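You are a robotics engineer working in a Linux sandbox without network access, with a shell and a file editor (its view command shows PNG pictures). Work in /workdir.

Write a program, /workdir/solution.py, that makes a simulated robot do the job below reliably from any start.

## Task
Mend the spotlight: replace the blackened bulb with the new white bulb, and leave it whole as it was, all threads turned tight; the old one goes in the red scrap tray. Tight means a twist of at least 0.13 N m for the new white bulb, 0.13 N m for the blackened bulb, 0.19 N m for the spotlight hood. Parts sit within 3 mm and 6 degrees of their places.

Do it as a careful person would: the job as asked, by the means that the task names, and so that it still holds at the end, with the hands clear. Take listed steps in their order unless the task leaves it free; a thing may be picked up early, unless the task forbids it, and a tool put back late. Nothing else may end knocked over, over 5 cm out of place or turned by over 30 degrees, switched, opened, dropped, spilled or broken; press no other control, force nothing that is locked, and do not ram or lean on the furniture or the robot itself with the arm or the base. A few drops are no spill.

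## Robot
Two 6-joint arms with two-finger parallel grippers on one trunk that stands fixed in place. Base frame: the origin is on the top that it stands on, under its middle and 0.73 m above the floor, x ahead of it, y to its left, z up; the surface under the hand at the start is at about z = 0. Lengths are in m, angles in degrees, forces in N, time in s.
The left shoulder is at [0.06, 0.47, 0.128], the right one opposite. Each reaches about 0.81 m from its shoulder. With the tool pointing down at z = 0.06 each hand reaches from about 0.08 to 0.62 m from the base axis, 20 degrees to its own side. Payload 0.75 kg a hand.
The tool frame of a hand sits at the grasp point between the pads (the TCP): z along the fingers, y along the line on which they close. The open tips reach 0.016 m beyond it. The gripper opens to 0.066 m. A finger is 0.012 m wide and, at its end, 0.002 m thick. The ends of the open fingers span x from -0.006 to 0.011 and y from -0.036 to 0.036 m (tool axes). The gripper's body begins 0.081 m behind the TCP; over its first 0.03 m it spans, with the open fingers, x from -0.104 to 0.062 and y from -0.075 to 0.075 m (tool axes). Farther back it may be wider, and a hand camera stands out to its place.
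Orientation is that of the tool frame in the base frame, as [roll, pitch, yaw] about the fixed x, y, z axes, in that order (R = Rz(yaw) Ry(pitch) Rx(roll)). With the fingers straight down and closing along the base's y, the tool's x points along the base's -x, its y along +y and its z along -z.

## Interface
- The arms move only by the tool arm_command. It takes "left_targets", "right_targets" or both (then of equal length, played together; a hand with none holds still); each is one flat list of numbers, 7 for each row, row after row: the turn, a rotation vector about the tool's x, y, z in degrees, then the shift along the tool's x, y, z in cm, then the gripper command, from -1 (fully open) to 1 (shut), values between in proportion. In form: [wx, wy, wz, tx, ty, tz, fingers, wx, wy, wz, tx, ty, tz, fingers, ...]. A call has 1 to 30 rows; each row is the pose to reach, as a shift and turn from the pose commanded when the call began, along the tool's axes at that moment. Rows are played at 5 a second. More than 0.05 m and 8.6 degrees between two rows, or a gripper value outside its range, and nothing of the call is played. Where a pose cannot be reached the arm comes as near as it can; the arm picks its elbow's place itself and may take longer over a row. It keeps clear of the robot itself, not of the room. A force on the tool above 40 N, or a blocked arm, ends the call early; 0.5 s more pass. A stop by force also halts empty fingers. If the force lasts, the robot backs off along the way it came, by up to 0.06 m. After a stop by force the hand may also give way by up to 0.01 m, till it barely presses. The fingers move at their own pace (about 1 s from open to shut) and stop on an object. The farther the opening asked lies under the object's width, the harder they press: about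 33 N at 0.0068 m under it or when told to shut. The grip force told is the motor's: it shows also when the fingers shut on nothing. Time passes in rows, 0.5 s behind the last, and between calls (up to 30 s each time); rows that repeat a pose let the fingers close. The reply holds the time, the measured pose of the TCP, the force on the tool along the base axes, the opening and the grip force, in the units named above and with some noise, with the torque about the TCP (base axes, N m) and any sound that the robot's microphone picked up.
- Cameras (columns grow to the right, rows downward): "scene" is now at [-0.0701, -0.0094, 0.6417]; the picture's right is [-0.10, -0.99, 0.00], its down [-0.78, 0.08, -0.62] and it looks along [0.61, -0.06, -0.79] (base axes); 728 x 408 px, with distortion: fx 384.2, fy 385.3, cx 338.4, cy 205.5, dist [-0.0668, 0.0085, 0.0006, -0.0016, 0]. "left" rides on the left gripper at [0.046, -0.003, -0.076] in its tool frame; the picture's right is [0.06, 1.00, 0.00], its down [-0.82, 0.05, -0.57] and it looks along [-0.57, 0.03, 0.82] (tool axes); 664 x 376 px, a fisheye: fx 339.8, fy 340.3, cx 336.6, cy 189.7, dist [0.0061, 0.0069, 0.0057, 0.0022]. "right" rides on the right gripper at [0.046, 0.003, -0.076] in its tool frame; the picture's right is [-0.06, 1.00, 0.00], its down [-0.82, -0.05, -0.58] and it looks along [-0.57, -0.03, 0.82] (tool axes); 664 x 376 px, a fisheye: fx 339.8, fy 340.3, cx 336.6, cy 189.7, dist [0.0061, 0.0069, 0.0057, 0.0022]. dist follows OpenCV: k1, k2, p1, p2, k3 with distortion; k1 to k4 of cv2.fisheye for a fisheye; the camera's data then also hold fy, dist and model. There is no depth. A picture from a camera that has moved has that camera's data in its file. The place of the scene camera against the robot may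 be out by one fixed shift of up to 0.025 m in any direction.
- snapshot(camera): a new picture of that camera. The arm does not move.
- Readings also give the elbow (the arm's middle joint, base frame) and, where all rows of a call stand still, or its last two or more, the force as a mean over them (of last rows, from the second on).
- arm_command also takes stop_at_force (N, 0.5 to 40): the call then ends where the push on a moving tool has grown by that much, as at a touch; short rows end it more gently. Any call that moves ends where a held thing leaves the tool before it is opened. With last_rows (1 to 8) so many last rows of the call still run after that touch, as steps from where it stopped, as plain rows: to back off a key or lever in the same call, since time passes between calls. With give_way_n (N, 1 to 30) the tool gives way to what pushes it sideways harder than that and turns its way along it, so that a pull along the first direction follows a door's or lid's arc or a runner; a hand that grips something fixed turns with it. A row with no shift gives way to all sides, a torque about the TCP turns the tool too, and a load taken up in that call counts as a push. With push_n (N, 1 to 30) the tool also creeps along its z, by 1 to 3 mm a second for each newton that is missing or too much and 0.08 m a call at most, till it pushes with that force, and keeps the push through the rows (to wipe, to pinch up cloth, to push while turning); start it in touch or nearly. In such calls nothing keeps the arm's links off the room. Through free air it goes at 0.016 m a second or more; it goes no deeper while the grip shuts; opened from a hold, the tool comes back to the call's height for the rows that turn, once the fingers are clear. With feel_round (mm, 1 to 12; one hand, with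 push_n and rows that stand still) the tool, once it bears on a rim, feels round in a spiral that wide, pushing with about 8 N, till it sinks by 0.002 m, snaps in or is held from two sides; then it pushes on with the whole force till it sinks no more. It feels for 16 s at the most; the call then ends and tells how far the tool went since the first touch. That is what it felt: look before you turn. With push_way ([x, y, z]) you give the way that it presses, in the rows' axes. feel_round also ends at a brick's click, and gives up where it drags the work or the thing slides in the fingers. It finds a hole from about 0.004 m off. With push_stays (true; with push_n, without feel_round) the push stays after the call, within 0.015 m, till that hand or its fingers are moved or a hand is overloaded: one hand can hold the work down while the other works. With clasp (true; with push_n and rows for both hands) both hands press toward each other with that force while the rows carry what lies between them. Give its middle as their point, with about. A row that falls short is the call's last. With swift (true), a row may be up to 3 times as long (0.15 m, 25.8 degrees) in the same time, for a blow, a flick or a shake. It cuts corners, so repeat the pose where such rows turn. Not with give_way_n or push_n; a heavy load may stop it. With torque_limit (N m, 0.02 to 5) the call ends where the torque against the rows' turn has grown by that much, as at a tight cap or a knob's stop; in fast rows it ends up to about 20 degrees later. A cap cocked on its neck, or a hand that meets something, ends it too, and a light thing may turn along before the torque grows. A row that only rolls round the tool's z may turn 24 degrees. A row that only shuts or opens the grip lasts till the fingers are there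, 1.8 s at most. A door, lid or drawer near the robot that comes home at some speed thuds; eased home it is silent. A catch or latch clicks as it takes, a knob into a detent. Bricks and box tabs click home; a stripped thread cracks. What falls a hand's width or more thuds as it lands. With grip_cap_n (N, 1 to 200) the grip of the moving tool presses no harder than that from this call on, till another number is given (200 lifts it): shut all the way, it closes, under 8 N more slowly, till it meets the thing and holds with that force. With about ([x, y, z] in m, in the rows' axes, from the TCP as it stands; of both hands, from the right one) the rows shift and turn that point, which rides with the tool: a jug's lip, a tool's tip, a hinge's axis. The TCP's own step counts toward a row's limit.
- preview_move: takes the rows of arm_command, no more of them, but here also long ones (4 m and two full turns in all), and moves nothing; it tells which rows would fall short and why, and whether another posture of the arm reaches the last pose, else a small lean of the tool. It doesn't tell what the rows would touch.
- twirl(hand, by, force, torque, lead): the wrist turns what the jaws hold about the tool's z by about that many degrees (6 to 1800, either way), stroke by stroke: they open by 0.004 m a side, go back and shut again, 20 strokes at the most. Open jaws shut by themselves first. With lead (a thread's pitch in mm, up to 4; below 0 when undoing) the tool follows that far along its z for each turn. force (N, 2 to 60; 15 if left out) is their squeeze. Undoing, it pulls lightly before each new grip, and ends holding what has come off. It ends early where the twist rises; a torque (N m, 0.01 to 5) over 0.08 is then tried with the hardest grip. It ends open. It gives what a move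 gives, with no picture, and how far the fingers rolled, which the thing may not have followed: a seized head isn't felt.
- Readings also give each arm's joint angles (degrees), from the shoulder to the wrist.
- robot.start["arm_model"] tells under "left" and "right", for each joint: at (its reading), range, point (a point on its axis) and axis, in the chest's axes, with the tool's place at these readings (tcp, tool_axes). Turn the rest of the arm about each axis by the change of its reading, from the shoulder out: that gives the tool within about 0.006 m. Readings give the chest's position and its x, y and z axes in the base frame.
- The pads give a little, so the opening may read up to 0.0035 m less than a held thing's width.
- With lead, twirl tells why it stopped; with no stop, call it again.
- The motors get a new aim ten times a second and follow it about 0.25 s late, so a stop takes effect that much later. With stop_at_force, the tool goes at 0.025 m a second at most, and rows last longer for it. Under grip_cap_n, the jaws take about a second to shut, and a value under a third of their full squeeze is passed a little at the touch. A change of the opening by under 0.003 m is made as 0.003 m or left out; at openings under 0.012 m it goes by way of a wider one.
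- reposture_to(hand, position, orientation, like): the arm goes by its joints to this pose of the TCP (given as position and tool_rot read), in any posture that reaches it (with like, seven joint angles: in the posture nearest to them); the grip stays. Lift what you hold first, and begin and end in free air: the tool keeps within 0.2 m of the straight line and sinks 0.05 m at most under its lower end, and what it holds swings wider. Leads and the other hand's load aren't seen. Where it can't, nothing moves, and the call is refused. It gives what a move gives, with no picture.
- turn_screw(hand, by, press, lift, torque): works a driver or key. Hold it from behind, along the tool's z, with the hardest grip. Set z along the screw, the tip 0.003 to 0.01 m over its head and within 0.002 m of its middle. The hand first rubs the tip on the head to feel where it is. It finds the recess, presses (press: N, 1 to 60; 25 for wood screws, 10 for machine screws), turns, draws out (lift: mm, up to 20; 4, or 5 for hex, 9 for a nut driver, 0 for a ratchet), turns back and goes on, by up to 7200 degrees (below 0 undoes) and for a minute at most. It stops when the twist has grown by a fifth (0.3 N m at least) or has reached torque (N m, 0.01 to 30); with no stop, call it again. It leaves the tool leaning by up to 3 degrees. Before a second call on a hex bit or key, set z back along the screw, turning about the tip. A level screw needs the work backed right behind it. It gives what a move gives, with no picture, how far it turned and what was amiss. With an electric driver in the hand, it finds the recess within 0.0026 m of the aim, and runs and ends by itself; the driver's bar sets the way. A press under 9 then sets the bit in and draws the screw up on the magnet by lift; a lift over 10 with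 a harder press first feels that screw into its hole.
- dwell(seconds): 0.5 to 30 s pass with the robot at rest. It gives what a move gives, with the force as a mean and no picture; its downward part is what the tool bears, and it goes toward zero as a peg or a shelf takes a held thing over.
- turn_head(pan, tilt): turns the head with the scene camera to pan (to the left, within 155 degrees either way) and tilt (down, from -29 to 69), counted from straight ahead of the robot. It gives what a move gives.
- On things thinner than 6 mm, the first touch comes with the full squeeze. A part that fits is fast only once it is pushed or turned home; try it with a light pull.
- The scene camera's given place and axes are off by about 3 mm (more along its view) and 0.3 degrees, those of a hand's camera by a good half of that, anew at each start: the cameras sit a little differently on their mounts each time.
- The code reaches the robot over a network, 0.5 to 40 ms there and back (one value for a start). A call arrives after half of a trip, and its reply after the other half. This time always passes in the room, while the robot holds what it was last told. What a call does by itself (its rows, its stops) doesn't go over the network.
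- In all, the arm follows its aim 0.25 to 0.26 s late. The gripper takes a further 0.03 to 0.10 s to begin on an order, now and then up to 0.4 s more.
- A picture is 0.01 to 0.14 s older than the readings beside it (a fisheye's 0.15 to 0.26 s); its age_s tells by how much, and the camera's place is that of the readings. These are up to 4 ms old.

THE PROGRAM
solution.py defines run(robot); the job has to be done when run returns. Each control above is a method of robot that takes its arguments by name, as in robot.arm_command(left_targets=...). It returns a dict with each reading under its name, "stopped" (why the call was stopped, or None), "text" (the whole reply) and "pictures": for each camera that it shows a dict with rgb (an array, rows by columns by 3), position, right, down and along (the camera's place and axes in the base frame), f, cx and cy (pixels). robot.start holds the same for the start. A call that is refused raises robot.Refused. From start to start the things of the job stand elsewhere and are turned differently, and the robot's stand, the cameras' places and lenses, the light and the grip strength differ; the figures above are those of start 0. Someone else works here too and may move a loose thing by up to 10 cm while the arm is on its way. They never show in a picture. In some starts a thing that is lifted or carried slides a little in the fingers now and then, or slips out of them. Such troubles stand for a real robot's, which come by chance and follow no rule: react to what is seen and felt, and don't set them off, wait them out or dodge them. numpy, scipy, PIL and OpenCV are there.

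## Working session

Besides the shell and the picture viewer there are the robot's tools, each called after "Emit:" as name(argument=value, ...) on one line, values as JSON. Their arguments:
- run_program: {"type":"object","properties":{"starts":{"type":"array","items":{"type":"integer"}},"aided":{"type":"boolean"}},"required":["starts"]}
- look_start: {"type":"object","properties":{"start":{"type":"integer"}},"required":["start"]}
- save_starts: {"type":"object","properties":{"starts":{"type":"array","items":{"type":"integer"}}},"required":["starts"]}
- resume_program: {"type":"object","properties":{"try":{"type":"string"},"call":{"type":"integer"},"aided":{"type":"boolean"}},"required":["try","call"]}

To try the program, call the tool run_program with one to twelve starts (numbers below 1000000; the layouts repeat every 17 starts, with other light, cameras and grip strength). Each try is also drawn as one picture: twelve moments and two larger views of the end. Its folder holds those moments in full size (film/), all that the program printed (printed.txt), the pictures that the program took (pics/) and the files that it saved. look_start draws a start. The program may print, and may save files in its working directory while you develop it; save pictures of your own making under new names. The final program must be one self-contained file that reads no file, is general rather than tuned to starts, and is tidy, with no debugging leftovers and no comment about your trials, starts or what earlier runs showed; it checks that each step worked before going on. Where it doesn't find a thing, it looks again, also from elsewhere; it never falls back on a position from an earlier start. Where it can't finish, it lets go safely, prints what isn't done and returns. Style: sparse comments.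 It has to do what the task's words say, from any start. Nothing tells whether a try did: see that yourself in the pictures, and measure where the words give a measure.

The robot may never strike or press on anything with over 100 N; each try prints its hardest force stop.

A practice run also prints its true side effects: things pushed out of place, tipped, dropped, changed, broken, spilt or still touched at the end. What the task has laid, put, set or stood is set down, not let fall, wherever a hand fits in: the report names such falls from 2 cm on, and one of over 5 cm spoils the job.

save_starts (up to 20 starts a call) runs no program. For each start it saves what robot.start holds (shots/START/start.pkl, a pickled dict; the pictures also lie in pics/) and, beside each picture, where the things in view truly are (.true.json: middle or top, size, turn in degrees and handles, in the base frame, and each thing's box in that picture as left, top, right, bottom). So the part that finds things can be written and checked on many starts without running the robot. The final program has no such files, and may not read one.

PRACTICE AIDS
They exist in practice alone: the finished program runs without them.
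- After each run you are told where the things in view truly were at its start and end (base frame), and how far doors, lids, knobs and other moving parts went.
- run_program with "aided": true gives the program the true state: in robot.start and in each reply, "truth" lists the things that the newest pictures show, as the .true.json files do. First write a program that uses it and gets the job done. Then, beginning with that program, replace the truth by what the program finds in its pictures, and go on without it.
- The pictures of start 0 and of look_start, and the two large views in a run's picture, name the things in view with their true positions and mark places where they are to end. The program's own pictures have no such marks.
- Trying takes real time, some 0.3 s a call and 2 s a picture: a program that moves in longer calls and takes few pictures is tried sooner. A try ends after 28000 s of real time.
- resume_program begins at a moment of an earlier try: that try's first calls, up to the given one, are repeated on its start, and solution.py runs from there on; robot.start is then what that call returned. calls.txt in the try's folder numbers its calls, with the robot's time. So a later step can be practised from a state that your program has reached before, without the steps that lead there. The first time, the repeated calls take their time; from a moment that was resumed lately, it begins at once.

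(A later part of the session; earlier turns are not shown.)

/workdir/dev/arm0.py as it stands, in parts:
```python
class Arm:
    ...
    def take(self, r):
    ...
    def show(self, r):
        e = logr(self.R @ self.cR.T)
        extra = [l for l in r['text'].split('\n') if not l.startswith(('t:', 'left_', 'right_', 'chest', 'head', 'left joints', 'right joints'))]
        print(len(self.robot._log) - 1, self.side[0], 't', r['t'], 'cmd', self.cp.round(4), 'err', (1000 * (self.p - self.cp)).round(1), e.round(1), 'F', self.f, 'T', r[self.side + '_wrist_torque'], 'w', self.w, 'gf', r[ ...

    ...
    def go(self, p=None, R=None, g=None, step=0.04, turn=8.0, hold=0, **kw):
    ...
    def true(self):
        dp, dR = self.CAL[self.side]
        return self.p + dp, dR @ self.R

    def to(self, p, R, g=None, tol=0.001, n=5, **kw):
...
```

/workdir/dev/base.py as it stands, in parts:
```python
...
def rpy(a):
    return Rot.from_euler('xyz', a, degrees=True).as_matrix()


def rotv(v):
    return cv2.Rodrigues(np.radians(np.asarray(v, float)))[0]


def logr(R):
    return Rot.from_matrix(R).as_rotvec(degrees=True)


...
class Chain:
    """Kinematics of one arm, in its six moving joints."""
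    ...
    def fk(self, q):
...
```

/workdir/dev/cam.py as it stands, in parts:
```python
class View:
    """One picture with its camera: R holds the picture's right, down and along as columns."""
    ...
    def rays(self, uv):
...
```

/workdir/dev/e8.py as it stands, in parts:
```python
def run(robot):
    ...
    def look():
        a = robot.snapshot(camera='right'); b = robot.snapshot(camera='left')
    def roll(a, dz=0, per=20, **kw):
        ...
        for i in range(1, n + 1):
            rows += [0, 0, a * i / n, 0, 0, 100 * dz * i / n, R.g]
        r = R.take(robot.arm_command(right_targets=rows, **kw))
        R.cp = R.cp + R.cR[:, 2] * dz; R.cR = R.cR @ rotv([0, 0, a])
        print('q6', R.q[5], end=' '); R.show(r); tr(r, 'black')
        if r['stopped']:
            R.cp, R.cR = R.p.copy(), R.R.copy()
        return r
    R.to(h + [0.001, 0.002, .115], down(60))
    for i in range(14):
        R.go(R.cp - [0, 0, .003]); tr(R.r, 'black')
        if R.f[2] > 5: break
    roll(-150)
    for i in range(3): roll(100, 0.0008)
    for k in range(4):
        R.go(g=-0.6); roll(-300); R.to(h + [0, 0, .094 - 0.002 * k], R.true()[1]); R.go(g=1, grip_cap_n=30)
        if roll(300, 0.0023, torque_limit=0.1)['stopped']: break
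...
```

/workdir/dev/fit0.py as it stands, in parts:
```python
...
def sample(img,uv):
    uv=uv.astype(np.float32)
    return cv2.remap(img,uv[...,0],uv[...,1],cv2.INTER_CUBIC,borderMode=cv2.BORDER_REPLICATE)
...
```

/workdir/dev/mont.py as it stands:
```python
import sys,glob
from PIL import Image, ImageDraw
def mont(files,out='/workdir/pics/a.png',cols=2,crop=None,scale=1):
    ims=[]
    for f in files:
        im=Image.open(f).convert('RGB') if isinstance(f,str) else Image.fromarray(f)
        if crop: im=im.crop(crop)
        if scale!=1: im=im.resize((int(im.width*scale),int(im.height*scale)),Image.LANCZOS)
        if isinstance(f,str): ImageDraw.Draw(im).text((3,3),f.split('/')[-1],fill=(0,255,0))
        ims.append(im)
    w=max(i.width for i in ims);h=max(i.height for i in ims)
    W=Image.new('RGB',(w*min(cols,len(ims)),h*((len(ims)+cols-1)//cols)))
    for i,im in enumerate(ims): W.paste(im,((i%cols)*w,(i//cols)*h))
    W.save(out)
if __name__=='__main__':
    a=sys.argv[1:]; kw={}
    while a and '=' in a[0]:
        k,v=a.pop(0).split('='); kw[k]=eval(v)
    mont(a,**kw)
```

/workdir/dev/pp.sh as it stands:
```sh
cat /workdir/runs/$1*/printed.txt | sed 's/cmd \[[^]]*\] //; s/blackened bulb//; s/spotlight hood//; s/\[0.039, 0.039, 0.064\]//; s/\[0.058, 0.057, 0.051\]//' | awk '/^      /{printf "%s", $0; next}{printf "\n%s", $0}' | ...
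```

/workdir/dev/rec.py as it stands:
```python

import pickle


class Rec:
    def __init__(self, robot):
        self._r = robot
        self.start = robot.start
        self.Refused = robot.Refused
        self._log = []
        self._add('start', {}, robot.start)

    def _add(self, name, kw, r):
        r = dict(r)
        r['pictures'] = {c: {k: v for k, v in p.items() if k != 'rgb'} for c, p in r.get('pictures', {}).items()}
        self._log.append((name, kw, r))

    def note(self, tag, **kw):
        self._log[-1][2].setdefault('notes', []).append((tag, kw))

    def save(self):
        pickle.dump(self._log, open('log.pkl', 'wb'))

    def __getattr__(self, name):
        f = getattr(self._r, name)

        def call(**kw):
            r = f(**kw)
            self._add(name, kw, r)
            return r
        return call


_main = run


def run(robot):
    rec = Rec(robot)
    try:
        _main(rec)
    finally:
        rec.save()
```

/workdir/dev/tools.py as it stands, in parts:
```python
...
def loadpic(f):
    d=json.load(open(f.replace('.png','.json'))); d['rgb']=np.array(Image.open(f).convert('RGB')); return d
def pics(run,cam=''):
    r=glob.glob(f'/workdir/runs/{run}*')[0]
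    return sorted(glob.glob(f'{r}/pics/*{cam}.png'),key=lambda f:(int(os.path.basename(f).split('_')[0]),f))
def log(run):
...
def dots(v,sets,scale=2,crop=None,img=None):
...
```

```bash
cd /workdir; sh dev/pp.sh 011 420| sed -n '3,38p' | grep -v "gf 0"
```

```text
6 r t 341.3 err [-0.1 -1.7 4.3] [ 0. 0.2 -0.3] F [-1.8 -1.9 -0.5] T [-0.08, 0.01, -0.01] w 0.0375 gf 18.1 [0.286, -0.047, 0.085] 28.0 0 [0.053, 0.117]
7 r t 342.0 err [ 0.7 -0.1 6.2] [ 0.4 -0. -0.3] F [1.3 0.6 2. ] T [-0.11, 0.03, 0.01] w 0.0375 gf 18.5 [0.287, -0.045, 0.084] 28.0 1 [0.052, 0.116]
8 r t 342.7 err [1.1 0.5 6.1] [ 0.4 -0. -0.4] F [-0.2 0.5 1.1] T [-0.08, 0.01, 0.03] w 0.0375 gf 18.3 [0.287, -0.045, 0.081] 28.0 1 [0.048, 0.113]
9 r t 343.4 err [0.8 0.3 6.3] [ 0.4 0. -0.4] F [ 1. -0.1 2.4] T [-0.1, 0.02, 0.0] w 0.0375 gf 18.1 [0.287, -0.045, 0.078] 28.0 1 [0.046, 0.11]
10 r t 344.1 err [1. 0.6 6.3] [ 0.4 0. -0.4] F [0. 0.3 1.3] T [-0.08, 0.02, 0.04] w 0.0375 gf 18.5 [0.287, -0.044, 0.075] 28.0 1 [0.043, 0.108]
11 r t 344.8 err [ 1.3 -0.3 7. ] [ 0.4 0. -0.4] F [ 0. -1.4 4.8] T [-0.17, 0.04, -0.01] w 0.0375 gf 17.8 [0.288, -0.045, 0.073] 28.0 1 [0.04, 0.105]
12 r t 345.5 err [ 1.9 -0.9 5. ] [ 0.4 -0.1 -0.4] F [ 0. -0.8 2. ] T [-0.1, 0.06, 0.02] w 0.0375 gf 18.8 [0.288, -0.046, 0.068] 28.0 1 [0.035, 0.1]
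13 r t 346.2 err [ 1.4 -1.4 6.7] [ 0.3 -0.1 -0.3] F [-1. -4.2 9.7] T [-0.22, 0.11, -0.02] w 0.0375 gf 18.4 [0.288, -0.047, 0.066] 28.0 0 [0.034, 0.098]
q6 -145.0 14 r t 348.9 err [-16.1 -1.2 2.8] [-1.2 1.5 -0.8] F [-4.6 -8.3 0.4] T [0.11, 0.02, -0.12] w 0.0124 gf 5.0 stopped in row 8 (right hand): the held thing left the tool; the commanded pose is now the measured one [0.297, -0.03, 0.066] 20.0 0 [0.034, 0.098]
q6 -45.9 15 r t 350.4 err [0.6 1.8 0.9] [ 0.7 -0. 0.8] F [-0.3 0.7 0.2] T [-0.06, -0.01, 0.01] w 0.0 gf 26.3 [0.297, -0.03, 0.066] 21.0 0 [0.034, 0.098]
q6 54.4 16 r t 351.9 err [0.2 2.2 1.5] [ 0.6 -0.2 0.5] F [0.8 1.4 1.1] T [0.05, -0.02, -0.03] w 0.0 gf 25.8 [0.297, -0.03, 0.067] 26.0 0 [0.034, 0.099]
q6 154.3 17 r t 353.6 err [-0.1 2.2 2. ] [ 0.6 -0.2 0.7] F [-0.4 0.9 2.3] T [0.0, -0.04, 0.02] w 0.0 gf 25.7 [0.298, -0.03, 0.067] 33.0 3 [0.034, 0.1]
24 r t 362.6 err [ 2.5 0.4 -0.6] [ 0.5 -0.5 0.2] F [1.5 0.5 1.2] T [-0.07, 0.01, 0.03] w 0.0 gf 23.3
q6 152.4 25 r t 366.1 err [1.5 1.4 2. ] [ 0.7 -0.1 0.4] F [1.4 2.1 0.6] T [-0.08, 0.04, 0.0] w 0.0 gf 22.5 [0.178, 0.068, 0.015] -44.0 73 [-0.017, 0.046]
30 r t 373.8 err [0.2 1.8 0.9] [ 0.6 -0.4 0.4] F [-0.9 -0.9 0.4] T [0.06, -0.03, 0.02] w 0.0 gf 25.7
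q6 152.1 31 r t 377.3 err [2. 2.6 2.5] [ 0.9 -0.4 0.7] F [-0.2 -1.2 0.7] T [0.05, 0.02, -0.01] w 0.0 gf 25.8 [0.178, 0.068, 0.015] -44.0 73 [-0.017, 0.046]
36 r t 384.9 err [ 1.9 0.1 -0.3] [ 0.2 -0. 0.1] F [-1.2 0.2 0.3] T [-0.1, 0.01, 0.03] w 0.0 gf 25.8
q6 152.4 37 r t 388.4 err [1.8 1.3 1.5] [ 0.5 -0.1 0.6] F [0.7 1.6 0.7] T [-0.02, 0.01, 0.0] w 0.0 gf 25.6 [0.178, 0.068, 0.015] -44.0 73 [-0.017, 0.046]
41 r t 395.3 err [1.3 0.8 1.4] [ 0.5 -0.1 0.3] F [-0.6 -2. -0.2] T [0.01, 0.0, 0.0] w 0.0 gf 25.8
q6 152.3 42 r t 398.8 err [1.9 2.1 3.5] [ 0.7 -0.3 0.8] F [ 0.1 -0.4 -0.2] T [-0.08, 0.04, -0.01] w 0.0 gf 25.5 [0.178, 0.068, 0.015] -44.0 73 [-0.017, 0.046]
45 r t 399.8 err [1.9 2.1 3.4] [ 0.7 -0.3 0.7] F [-0.1 -0.1 0.4] T [-0.08, -0.01, 0.01] w 0.0 gf 26.1
q6 155.6 46 r t 400.6 err [1.3 1.2 2.5] [ 0.6 -0.3 0.5] F [-0.7 -1.1 -0.1] T [-0.03, 0.01, 0.03] w 0.0 gf 25.8 [0.178, 0.068, 0.015] -44.0 73 [-0.017, 0.046]
q6 158.7 47 r t 401.3 err [1.9 2.2 2.2] [ 0.9 -0.4 0.3] F [ 0.1 0.4 -0.3] T [-0.08, 0.04, -0.02] w 0.0 gf 25.9 [0.178, 0.068, 0.015] -44.0 73 [-0.017, 0.046]
q6 161.5 48 r t 402.1 err [1.7 1.5 2.5] [ 0.7 -0.3 0.5] F [-0.7 -0.8 0.4] T [0.0, 0.05, 0.01] w 0.0 gf 25.6 [0.178, 0.068, 0.015] -44.0 73 [-0.017, 0.046]
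```

```bash
cd /workdir
cat > dev/a3.py <<'EOF'
from tools import *
exec(open('/workdir/dev/base.py').read()+open('/workdir/dev/cam.py').read())
def br(im): return (255*(im/255.)**0.5).astype(np.uint8)
out=[]
fs=pics('005','right')[1:]
L=[l for l in log('005')]
k=0
for i,(n,kw,r) in enumerate(L):
    if n=='snapshot':
        v=View(loadpic(r['file'])); rd=L[i-1][2]; p=np.array(rd['right_position']); R=rpy(rd['right_tool_rot']); w=rd['right_gripper_width']
        v.p=R.T@(v.p-p); v.R=R.T@v.R
        if k==0: print(v.p, v.R.T)
        if k in (0,2):
            g=[[[x,s*w/2,z] for s in (1,-1) for z in np.arange(0.016,-0.05,-0.004)] for x in (-0.006,0,0.006)]
            out.append(dots(v,g,img=br(v.rgb),crop=(150,80,520,376)))
        k+=1
for f,c in ((pics('006','left')[1],(220,200,420,370)),(pics('010','left')[-2],(230,200,430,370))):
    out.append(cv2.resize(br(loadpic(f)['rgb'])[c[1]:c[3],c[0]:c[2]],None,fx=3.5,fy=3.5,interpolation=cv2.INTER_CUBIC))
out[-1]=cv2.resize(br(loadpic(pics('010','left')[-1])['rgb'])[190:360,210:410],None,fx=3.5,fy=3.5,interpolation=cv2.INTER_CUBIC)
mont(out)
EOF
python3 dev/a3.py
```

```text
[ 0.0465  0.0018 -0.0761] [[-0.059   0.9983  0.0008]
 [-0.8165 -0.0478 -0.5753]
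 [-0.5743 -0.0346  0.8179]]
```

View /workdir/pics/a.png

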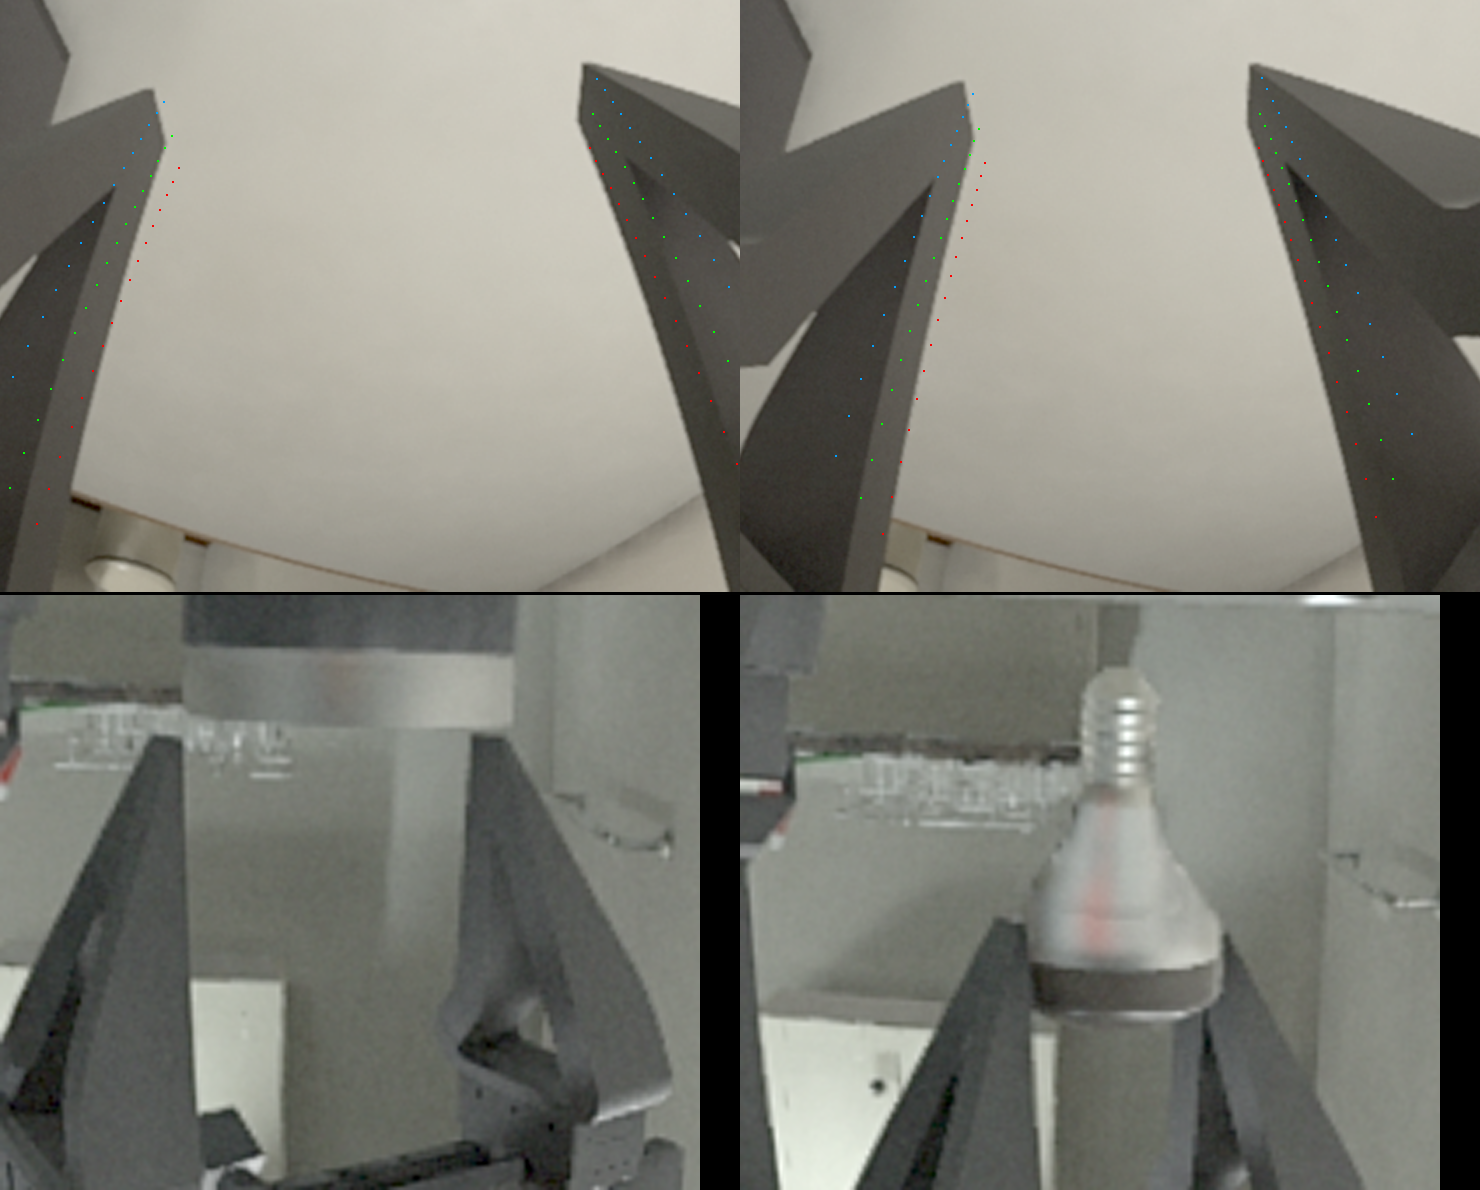

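Emit:
save_starts(starts=[20,21,22,23,24,25,26,27,28,29,30,31,32,33,34,35,36,37,38,39])

```text
shots/20: start.pkl, pics/000_scene.true.json, pics/000_right.true.json, pics/000_left.true.json
shots/21: start.pkl, pics/000_scene.true.json, pics/000_right.true.json, pics/000_left.true.json
shots/22: start.pkl, pics/000_scene.true.json, pics/000_right.true.json, pics/000_left.true.json
shots/23: start.pkl, pics/000_scene.true.json, pics/000_right.true.json, pics/000_left.true.json
shots/24: start.pkl, pics/000_scene.true.json, pics/000_right.true.json, pics/000_left.true.json
shots/25: start.pkl, pics/000_scene.true.json, pics/000_right.true.json, pics/000_left.true.json
shots/26: start.pkl, pics/000_scene.true.json, pics/000_right.true.json, pics/000_left.true.json
shots/27: start.pkl, pics/000_scene.true.json, pics/000_right.true.json, pics/000_left.true.json
shots/28: start.pkl, pics/000_scene.true.json, pics/000_right.true.json, pics/000_left.true.json
shots/29: start.pkl, pics/000_scene.true.json, pics/000_right.true.json, pics/000_left.true.json
shots/30: start.pkl, pics/000_scene.true.json, pics/000_right.true.json, pics/000_left.true.json
shots/31: start.pkl, pics/000_scene.true.json, pics/000_right.true.json, pics/000_left.true.json
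shots/32: start.pkl, pics/000_scene.true.json, pics/000_right.true.json, pics/000_left.true.json
shots/33: start.pkl, pics/000_scene.true.json, pics/000_right.true.json, pics/000_left.true.json
shots/34: start.pkl, pics/000_scene.true.json, pics/000_right.true.json, pics/000_left.true.json
shots/35: start.pkl, pics/000_scene.true.json, pics/000_right.true.json, pics/000_left.true.json
shots/36: start.pkl, pics/000_scene.true.json, pics/000_right.true.json, pics/000_left.true.json
shots/37: start.pkl, pics/000_scene.true.json, pics/000_right.true.json, pics/000_left.true.json
shots/38: start.pkl, pics/000_scene.true.json, pics/000_right.true.json, pics/000_left.true.json
shots/39: start.pkl, pics/000_scene.true.json, pics/000_right.true.json, pics/000_left.true.json
```

```bash
cd /workdir; cat > dev/a4.py <<'EOF'
from tools import *
exec(open('/workdir/dev/base.py').read()+open('/workdir/dev/cam.py').read())
L=log('004')
for side in ('right','left'):
    ch=Chain(L[0][2]['arm_model'][side],np.array([0,0,.128])); E=[]
    for n,kw,r in L:
        if side+'_position' in r:
            p,R=ch.fk(np.array(r[side+'_joint angles'])[ch.use])[:2]
            E.append(np.r_[1000*(p-r[side+'_position']),logr(R@rpy(r[side+'_tool_rot']).T)])
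    print(side,np.mean(E,0),np.std(E,0))
out=[]
for s in range(40):
    d=pickle.load(open(f'/workdir/shots/{s}/start.pkl','rb'))
    for side in ('right','left'):
        v=View(d['pictures'][side]); p=np.array(d[side+'_position']); R=rpy(d[side+'_tool_rot'])
        v.p=R.T@(v.p-p); v.R=R.T@v.R
        if s<5: print(s,side,v.p,v.R[:,2],v.f,v.c,v.dist)
        if s<12 and (side=='right')==(s%2==0): out.append(v.rgb)
mont(out,cols=3,scale=0.7)
EOF
python3 dev/a4.py
```

```text
right [-0.0675 -0.021  -0.0075 -0.0188 -0.015   0.0176] [0.2637 0.1628 0.2648 0.0428 0.0539 0.0427]
left [ 0.0286 -0.007  -0.0819  0.0022 -0.0033 -0.0037] [0.2356 0.1793 0.2722 0.0461 0.062  0.0504]
0 right [ 0.0472  0.0019 -0.0758] [-0.5748 -0.0338  0.8176] [339.8 340.3] [336.6 189.7] [0.0061 0.0069 0.0057 0.0022]
0 left [ 0.0466 -0.0026 -0.0762] [-0.5733  0.0345  0.8186] [339.8 340.3] [336.6 189.7] [0.0061 0.0069 0.0057 0.0022]
1 right [ 0.0469  0.0036 -0.0762] [-0.5741 -0.0339  0.8181] [339.8 340.3] [336.6 189.7] [0.0061 0.0069 0.0057 0.0022]
1 left [ 0.0462 -0.0026 -0.0764] [-0.5733  0.0346  0.8186] [339.8 340.3] [336.6 189.7] [0.0061 0.0069 0.0057 0.0022]
2 right [ 0.0465  0.0037 -0.076 ] [-0.5728 -0.034   0.819 ] [339.8 340.3] [336.6 189.7] [0.0061 0.0069 0.0057 0.0022]
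2 left [ 0.0461 -0.0028 -0.0761] [-0.5727  0.0343  0.8191] [339.8 340.3] [336.6 189.7] [0.0061 0.0069 0.0057 0.0022]
3 right [ 0.0454  0.0029 -0.0762] [-0.5732 -0.0332  0.8188] [339.8 340.3] [336.6 189.7] [0.0061 0.0069 0.0057 0.0022]
3 left [ 0.0468 -0.0032 -0.0761] [-0.5734  0.0352  0.8185] [339.8 340.3] [336.6 189.7] [0.0061 0.0069 0.0057 0.0022]
4 right [ 0.0459  0.0033 -0.0758] [-0.5749 -0.0359  0.8174] [339.8 340.3] [336.6 189.7] [0.0061 0.0069 0.0057 0.0022]
4 left [ 0.0463 -0.0033 -0.076 ] [-0.5753  0.0344  0.8172] [339.8 340.3] [336.6 189.7] [0.0061 0.0069 0.0057 0.0022]
```

View /workdir/pics/a.png

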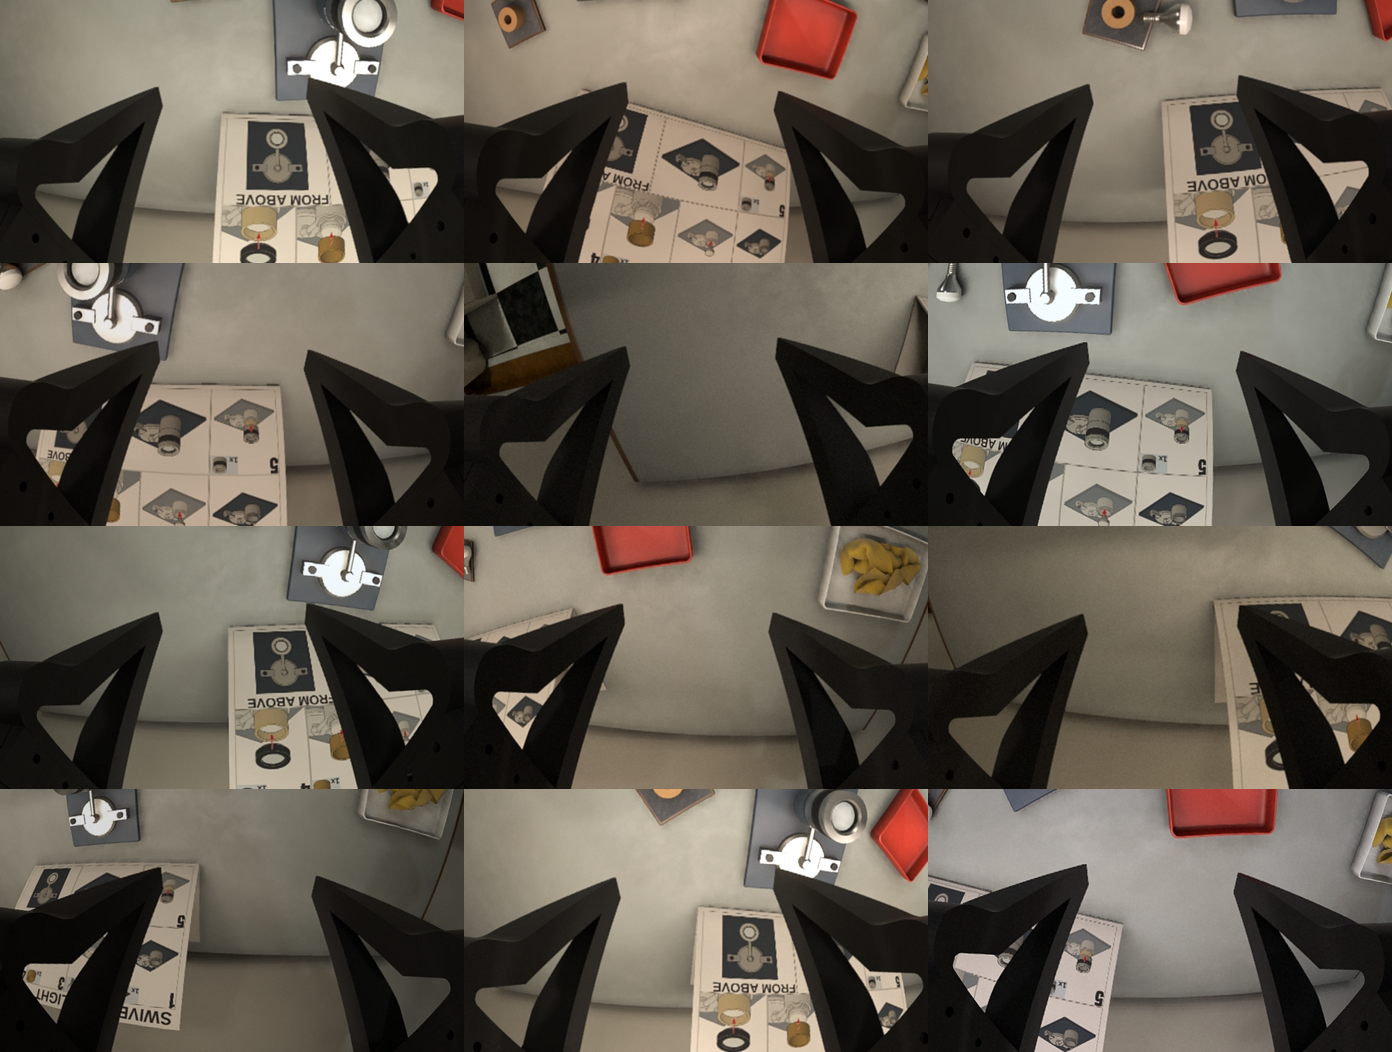

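```bash
cd /workdir; cat > dev/a5.py <<'EOF'
from tools import *
exec(open('/workdir/dev/base.py').read()+open('/workdir/dev/cam.py').read()+open('/workdir/dev/fit0.py').read())
SEG={'right':[[(150,153),(226,124)],[(227,125),(232,152)],[(232,153),(205,236)],[(510,133),(443,112)],[(442,112),(439,141)],[(439,141),(472,222)]],
     'left':[[(160,135),(232,115)],[(232,115),(234,144)],[(234,145),(202,226)],[(520,158),(451,127)],[(450,128),(445,156)],[(445,156),(471,240)]]}
def line(g,a,b):
    a=np.array(a,float);b=np.array(b,float);t=(b-a)/np.linalg.norm(b-a);n=np.array([t[1],-t[0]])
    u=np.linspace(.2,.8,25);P=a+u[:,None]*(b-a);s=np.arange(-9,9.01,.1)
    pr=sample(g,P[:,None]+s[None,:,None]*n);d=np.abs(pr[:,10:]-pr[:,:-10]);o=s[5:-5][d.argmax(1)]
    c=least_squares(lambda c:c[0]+c[1]*u-o,[np.median(o),0],loss='cauchy',f_scale=.3).x
    return np.cross(np.r_[a+c[0]*n,1],np.r_[b+c.sum()*n,1])
for side in ('right','left'):
    C=[];M=[]
    for s in range(40):
        d=pickle.load(open(f'/workdir/shots/{s}/start.pkl','rb'))
        v=View(d['pictures'][side]); p=np.array(d[side+'_position']); R=rpy(d[side+'_tool_rot'])
        v.p=R.T@(v.p-p); v.R=R.T@v.R
        g=cv2.GaussianBlur(v.rgb.astype(np.float32).mean(2),(0,0),.8)
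        l=[line(g,*x) for x in SEG[side]]
        c=[np.cross(l[i],l[j]) for i,j in ((0,1),(1,2),(3,4),(4,5))]; C.append(np.ravel([x[:2]/x[2] for x in c]))
        M.append(np.r_[v.p*1000,logr(v.R)])
    C=np.array(C);M=np.array(M);print(side,np.median(C,0),C.std(0));print(M.mean(0),M.std(0))
    print(np.corrcoef(np.c_[C[:,[0,4]].mean(1),C[:,[1,5]].mean(1),C[:,4]-C[:,0],M].T)[:3,3:].round(2))
    v.p=M.mean(0)[:3]/1000;v.R=rotv(M.mean(0)[3:]); 
    r=v.rays(np.median(C,0).reshape(4,2)); 
    for w in (.033,.0335): y=np.array([-w,-w,w,w]); print((1000*(v.p+r*((y-v.p[1])/r[:,1])[:,None])).round(2).tolist())
EOF
python3 dev/a5.py
```

```text
right [224.7081 121.3466 231.2535 150.572  445.723  108.2223 442.204  139.0874] [3.6311 3.1409 3.4813 3.4156 3.8719 3.2616 3.5448 5.4787]
[ 46.4811   2.7636 -76.1183 -26.8704 -28.5463  90.1947] [0.6989 0.675  0.1662 0.0621 0.0673 0.053 ]
[[ 0.11 -0.02  0.33  0.18  0.01 -0.21]
 [ 0.02 -0.22 -0.2  -0.11  0.11 -0.05]
 [ 0.1   0.03 -0.1  -0.14  0.06 -0.08]]
[[9.64, -33.0, 14.72], [-0.31, -33.0, 14.54], [9.39, 33.0, 16.01], [-1.25, 33.0, 16.59]]
[[9.12, -33.5, 15.99], [-0.96, -33.5, 15.81], [8.77, 33.5, 17.53], [-2.04, 33.5, 18.13]]
left [225.8941 109.3621 229.2976 139.7473 447.1931 121.3222 440.5671 151.0078] [4.1486 2.8089 3.3274 7.9994 3.323  3.8273 3.0785 5.6649]
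[ 46.444   -2.7678 -76.1724 -28.0825 -26.4568  83.6154] [0.2726 0.2767 0.1438 0.0619 0.0531 0.0629]
[[ 0.15 -0.02 -0.   -0.03 -0.22 -0.1 ]
 [ 0.24  0.02 -0.14 -0.08  0.16  0.02]
 [-0.11 -0.09 -0.12 -0.03 -0.2   0.05]]
[[9.65, -33.0, 14.27], [-0.59, -33.0, 14.69], [9.12, 33.0, 15.81], [-1.12, 33.0, 15.65]]
[[9.05, -33.5, 15.76], [-1.37, -33.5, 16.19], [8.6, 33.5, 17.1], [-1.78, 33.5, 16.93]]
```

```bash
cd /workdir
python3 - <<'EOF'
s=open('/workdir/dev/e8.py').read()
i=s.index("    R.to(h + [0.001")
s=s[:i]+'''    for i in range(3): roll(-5)
    for i in range(10): roll(6 if i < 6 else 20, 0.0001)
    look()
    robot.dwell(seconds=0.5)
'''
open('/workdir/dev/e9.py','w').write(s)
EOF
cat dev/base.py dev/arm0.py dev/e9.py dev/rec.py > solution.py
```

```text
(no output)
```

Emit:
resume_program(try="011_start0", call=227, aided=true)

```text
start 0: the program ran to its end; ended at 357 s after 16 calls; force stops 0; side effects: blown bulb is still touched; picture: runs/013_start0/film.png
truly, at the start (base frame, m): swivel spotlight middle [0.333, -0.043, 0.034], turned -86.0 degrees; frosted lens middle [0.288, -0.046, 0.099], turned -86.0 degrees; new white bulb middle [0.183, -0.178, 0.019], turned -165.0 degrees; spotlight hood middle [0.288, -0.046, 0.086], turned -86.0 degrees; dud tray top [0.21, 0.185, 0.004], turned -92.0 degrees; bulb board middle [0.242, -0.212, 0.015], turned -88.0 degrees; red scrap tray middle [0.21, 0.185, 0.015], turned -92.0 degrees; leaflet middle [0.56, 0.01, 0.133], turned -91.0 degrees
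truly, at the end (base frame, m): swivel spotlight middle [0.333, -0.043, 0.034], turned -86.0 degrees; reflector collar middle [0.302, -0.331, 0.014], turned -85.0 degrees; frosted lens middle [0.302, -0.331, 0.031], turned -85.0 degrees; new white bulb middle [0.183, -0.178, 0.019], turned -165.0 degrees; spotlight hood middle [0.364, -0.247, 0.026], turned -79.0 degrees; blackened bulb middle [0.288, -0.047, 0.066], turned -82.0 degrees; dud tray top [0.21, 0.185, 0.004], turned -92.0 degrees; red scrap tray middle [0.21, 0.185, 0.015], turned -92.0 degrees; bulb board middle [0.242, -0.212, 0.015], turned -88.0 degrees; leaflet middle [0.56, 0.01, 0.133], turned -91.0 degrees
 0.4  0.1 -3.5] F [-1.  -0.3  4.2] T [-0.03, 0.0, -0.51] w 0.0378 gf 19.6
      blackened bulb [0.288, -0.047, 0.066] [0.039, 0.039, 0.064] 30.0 0 [0.034, 0.098]
q6 -6.6 4 r t 349.0 cmd [ 0.2862 -0.044   0.0951] err [ 0.4  1.5 -0.2] [ 0.4 -0.1  0.6] F [ 0.4 -0.6  6.4] T [-0.17, 0.03, 0.02] w 0.0378 gf 19.6
      blackened bulb [0.288, -0.047, 0.066] [0.039, 0.039, 0.064] 28.0 0 [0.034, 0.098]
q6 -0.4 5 r t 349.7 cmd [ 0.2862 -0.044   0.095 ] err [ 0.8  1.3 -0.1] [ 0.4 -0.2  0.4] F [ 0.  -1.   8.6] T [-0.24, 0.07, 0.03] w 0.0378 gf 19.2
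      blackened bulb [0.288, -0.047, 0.066] [0.039, 0.039, 0.064] 22.0 0 [0.034, 0.098]
q6 5.4 6 r t 350.4 cmd [ 0.2862 -0.044   0.0949] err [ 1.1  1.2 -0.1] [ 0.4 -0.2  0.6] F [ 0.2 -0.4  7.2] T [-0.11, 0.09, 0.05] w 0.0378 gf 19.6
      blackened bulb [0.288, -0.047, 0.066] [0.039, 0.039, 0.064] 16.0 0 [0.034, 0.098]
q6 11.6 7 r t 351.1 cmd [ 0.2862 -0.044   0.0948] err [1.4 1.2 0.1] [ 0.4 -0.2  0.4] F [ 0.4 -1.9  9.6] T [-0.22, 0.11, 0.03] w 0.0378 gf 18.9
      blackened bulb [0.288, -0.047, 0.066] [0.039, 0.039, 0.064] 10.0 0 [0.034, 0.098]
q6 17.5 8 r t 351.9 cmd [ 0.2862 -0.044   0.0947] err [1.7 0.9 0.1] [ 0.3 -0.3  0.5] F [-0.8 -4.4  7.8] T [0.0, 0.03, 0.07] w 0.0378 gf 19.1
      blackened bulb [0.288, -0.047, 0.066] [0.039, 0.039, 0.064] 4.0 0 [0.034, 0.098]
q6 23.7 9 r t 352.6 cmd [ 0.2862 -0.044   0.0946] err [1.8 0.6 0.2] [ 0.3 -0.3  0.3] F [-0.3 -3.7  9.3] T [0.08, 0.01, 0.03] w 0.0378 gf 19.3
      blackened bulb [0.288, -0.047, 0.066] [0.039, 0.039, 0.064] -2.0 0 [0.034, 0.098]
q6 43.5 10 r t 353.3 cmd [ 0.2862 -0.044   0.0945] err [ 2.5 -0.6  0.1] [ 0.1 -0.3  0.4] F [-1.6 -6.7  7.6] T [0.02, -0.07, 0.04] w 0.0378 gf 20.1
      blackened bulb [0.288, -0.047, 0.066] [0.039, 0.039, 0.064] -22.0 0 [0.034, 0.098]
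q6 63.3 11 r t 354.1 cmd [ 0.2862 -0.044   0.0944] err [ 2.9 -1.8 -0.2] [-0.2 -0.2  0.5] F [-1.2 -8.2 10.7] T [0.04, 0.0, 0.07] w 0.0378 gf 19.5
      blackened bulb [0.288, -0.047, 0.066] [0.039, 0.039, 0.064] -42.0 0 [0.034, 0.098]
q6 83.1 12 r t 354.9 cmd [ 0.2862 -0.044   0.0943] err [ 2.7 -3.3 -0.2] [-0.5 -0.1  0.7] F [ -3.7 -11.3   9.5] T [-0.01, -0.08, 0.1] w 0.0378 gf 19.7
      blackened bulb [0.288, -0.047, 0.066] [0.039, 0.039, 0.064] -62.0 0 [0.034, 0.098]
q6 103.3 13 r t 355.6 cmd [ 0.2862 -0.044   0.0942] err [ 2.  -4.1 -0.4] [-0.8  0.2  0.5] F [ -5.3 -12.9   7.9] T [0.1, -0.02, 0.07] w 0.0378 gf 19.9
      blackened bulb [0.288, -0.047, 0.066] [0.039, 0.039, 0.064] -82.0 0 [0.034, 0.098]
```

```bash
cd /workdir; sh dev/pp.sh 012 420| head -6
```

```text
cat: '/workdir/runs/012*/printed.txt': No such file or directory
```

```bash
cd /workdir; sh dev/pp.sh 013 420| head -4; python3 - <<'EOF'
s=open('/workdir/dev/e8.py').read()
i=s.index("    R.to(h + [0.001")
s=s[:i]+'''    for k in range(5):
        R.go(g=-0.6); roll(-150 - R.q[5]); R.to(h + [0, 0, .094 - 0.002 * k], R.true()[1]); robot.snapshot(camera='right'); R.go(g=1, grip_cap_n=200)
        if roll(300, 0.0023, torque_limit=0.15)['stopped']: break
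    look()
    R.take(robot.dwell(seconds=0.5)); R.show(R.r)
    R.go(g=-0.6); roll(-100 - R.q[5]); R.go(g=1)
    for i in range(18):
        if roll(3 if i < 12 else 5)['stopped']: break
    look()
    robot.dwell(seconds=0.5)
'''
open('/workdir/dev/e9.py','w').write(s)
EOF
cat dev/base.py dev/arm0.py dev/e9.py dev/rec.py > solution.py; tail -1 runs/013_start0/calls.txt
```

```text
q6 0.3 1 r t 346.9 err [-0.1 0.2 0. ] [-0. 0.1 -2.3] F [-1.9 -3.9 9.3] T [-0.12, 0.16, -0.32] w 0.0375 gf 18.3 [0.288, -0.047, 0.066] 30.0 0 [0.034, 0.098]
q6 -3.4 2 r t 347.6 err [ 0.6 1.2 -0.1] [ 0.3 0. -3.6] F [-0.3 0.3 8.8] T [-0.13, 0.12, -0.48] w 0.0375 gf 18.5 [0.288, -0.047, 0.066] 30.0 0 [0.034, 0.098]
q6 -8.5 3 r t 348.3 err [ 0.3 1.5 -0.2] [ 0.4 0.1 -3.5] F [-1. -0.3 4.2] T [-0.03, 0.0, -0.51] w 0.0378 gf 19.6 [0.288, -0.047, 0.066] 30.0 0 [0.034, 0.098]
243 356.6 s dwell
```

Emit:
resume_program(try="013_start0", call=243, aided=true)

```text
start 0: the program ran to its end; ended at 414 s after 55 calls; force stops 0; side effects: blown bulb is still touched; picture: runs/014_start0/film.png
truly, at the start (base frame, m): swivel spotlight middle [0.333, -0.043, 0.034], turned -86.0 degrees; frosted lens middle [0.288, -0.046, 0.099], turned -86.0 degrees; new white bulb middle [0.183, -0.178, 0.019], turned -165.0 degrees; spotlight hood middle [0.288, -0.046, 0.086], turned -86.0 degrees; dud tray top [0.21, 0.185, 0.004], turned -92.0 degrees; bulb board middle [0.242, -0.212, 0.015], turned -88.0 degrees; red scrap tray middle [0.21, 0.185, 0.015], turned -92.0 degrees; leaflet middle [0.56, 0.01, 0.133], turned -91.0 degrees
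truly, at the end (base frame, m): swivel spotlight middle [0.332, -0.043, 0.034], turned -86.0 degrees; reflector collar middle [0.302, -0.331, 0.014], turned -85.0 degrees; frosted lens middle [0.302, -0.331, 0.031], turned -85.0 degrees; new white bulb middle [0.183, -0.178, 0.019], turned -165.0 degrees; spotlight hood middle [0.364, -0.247, 0.026], turned -79.0 degrees; blackened bulb middle [0.287, -0.046, 0.058], turned 27.0 degrees; dud tray top [0.21, 0.185, 0.004], turned -92.0 degrees; red scrap tray middle [0.21, 0.185, 0.015], turned -92.0 degrees; bulb board middle [0.242, -0.212, 0.015], turned -88.0 degrees; leaflet middle [0.56, 0.01, 0.133], turned -91.0 degrees
.5] F [ 0.3 -2.3 -0.8] T [0.01, -0.01, 1.02] w 0.0372 gf 33.1
      blackened bulb [0.287, -0.048, 0.058] [0.039, 0.039, 0.064] 28.0 0 [0.026, 0.09]
q6 -78.6 43 r t 406.2 cmd [ 0.2861 -0.0486  0.0865] err [ 0.1 -0.1 -0.2] [-0.2 -0.6  7.6] F [ 1.1 -2.7  0.9] T [0.08, -0.01, 0.81] w 0.0375 gf 33.1
      blackened bulb [0.287, -0.048, 0.058] [0.039, 0.039, 0.064] 28.0 0 [0.026, 0.09]
q6 -74.0 44 r t 406.9 cmd [ 0.2861 -0.0486  0.0865] err [ 1.1 -1.4 -0.1] [-0.2 -0.4  5.8] F [ 0.1 -4.5  2.4] T [0.02, -0.21, 0.56] w 0.0375 gf 32.9
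      blackened bulb [0.287, -0.048, 0.058] [0.039, 0.039, 0.064] 28.0 0 [0.026, 0.09]
q6 -71.2 45 r t 407.6 cmd [ 0.2861 -0.0486  0.0865] err [ 1.8 -2.4 -0.4] [-0.5 -0.3  5.9] F [ 0.9 -4.5  3.7] T [0.07, -0.03, 0.63] w 0.0369 gf 32.8
      blackened bulb [0.287, -0.048, 0.058] [0.039, 0.039, 0.064] 28.0 0 [0.026, 0.09]
q6 -69.0 46 r t 408.3 cmd [ 0.2861 -0.0486  0.0865] err [ 2.  -2.7 -0.5] [-0.5 -0.3  6.6] F [-0.1 -6.3  2.5] T [0.07, 0.12, 0.78] w 0.0369 gf 33.3
      blackened bulb [0.287, -0.048, 0.058] [0.039, 0.039, 0.064] 28.0 0 [0.026, 0.09]
q6 -64.2 47 r t 409.0 cmd [ 0.2861 -0.0486  0.0865] err [ 1.2 -2.2 -0.4] [-0.4 -0.3  6.9] F [ 1.3 -3.1  0.5] T [-0.16, 0.13, 0.78] w 0.0372 gf 33.1
      blackened bulb [0.287, -0.048, 0.058] [0.039, 0.039, 0.064] 28.0 0 [0.026, 0.09]
q6 -59.6 48 r t 409.8 cmd [ 0.2861 -0.0486  0.0865] err [ 0.5 -1.5 -0.4] [-0.5 -0.4  7.5] F [-0.3 -6.5  2. ] T [0.08, 0.06, 0.9] w 0.0372 gf 32.9
      blackened bulb [0.287, -0.048, 0.058] [0.039, 0.039, 0.064] 28.0 0 [0.026, 0.09]
q6 -53.7 49 r t 410.4 cmd [ 0.2861 -0.0486  0.0865] err [ 0.9 -3.5 -0.4] [-0.8 -0.1  6.4] F [-1.3 -7.4  7.5] T [-0.03, 0.0, 0.74] w 0.0369 gf 33.2
      blackened bulb [0.287, -0.048, 0.058] [0.039, 0.039, 0.064] 28.0 0 [0.026, 0.09]
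q6 -49.6 50 r t 411.2 cmd [ 0.2861 -0.0486  0.0865] err [ 0.9 -4.8 -0.7] [-1.  -0.   7.2] F [ -2.1 -10.4   8. ] T [0.05, 0.02, 0.79] w 0.0366 gf 32.7
      blackened bulb [0.287, -0.048, 0.058] [0.039, 0.039, 0.064] 28.0 0 [0.026, 0.09]
q6 -43.5 51 r t 412.0 cmd [ 0.2861 -0.0486  0.0865] err [ 1.  -6.3 -0.5] [-1.4  0.2  6. ] F [ -3.8 -11.5   5.9] T [0.0, 0.01, 0.69] w 0.036 gf 32.7
      blackened bulb [0.287, -0.048, 0.058] [0.039, 0.039, 0.064] 27.0 0 [0.026, 0.09]
q6 -38.0 52 r t 412.7 cmd [ 0.2861 -0.0486  0.0865] err [ 0.3 -6.6 -0.7] [-1.5  0.4  5.5] F [ -3.9 -12.7   8. ] T [-0.03, -0.01, 0.62] w 0.035 gf 33.1
      blackened bulb [0.287, -0.046, 0.058] [0.039, 0.039, 0.064] 27.0 0 [0.026, 0.09]
```

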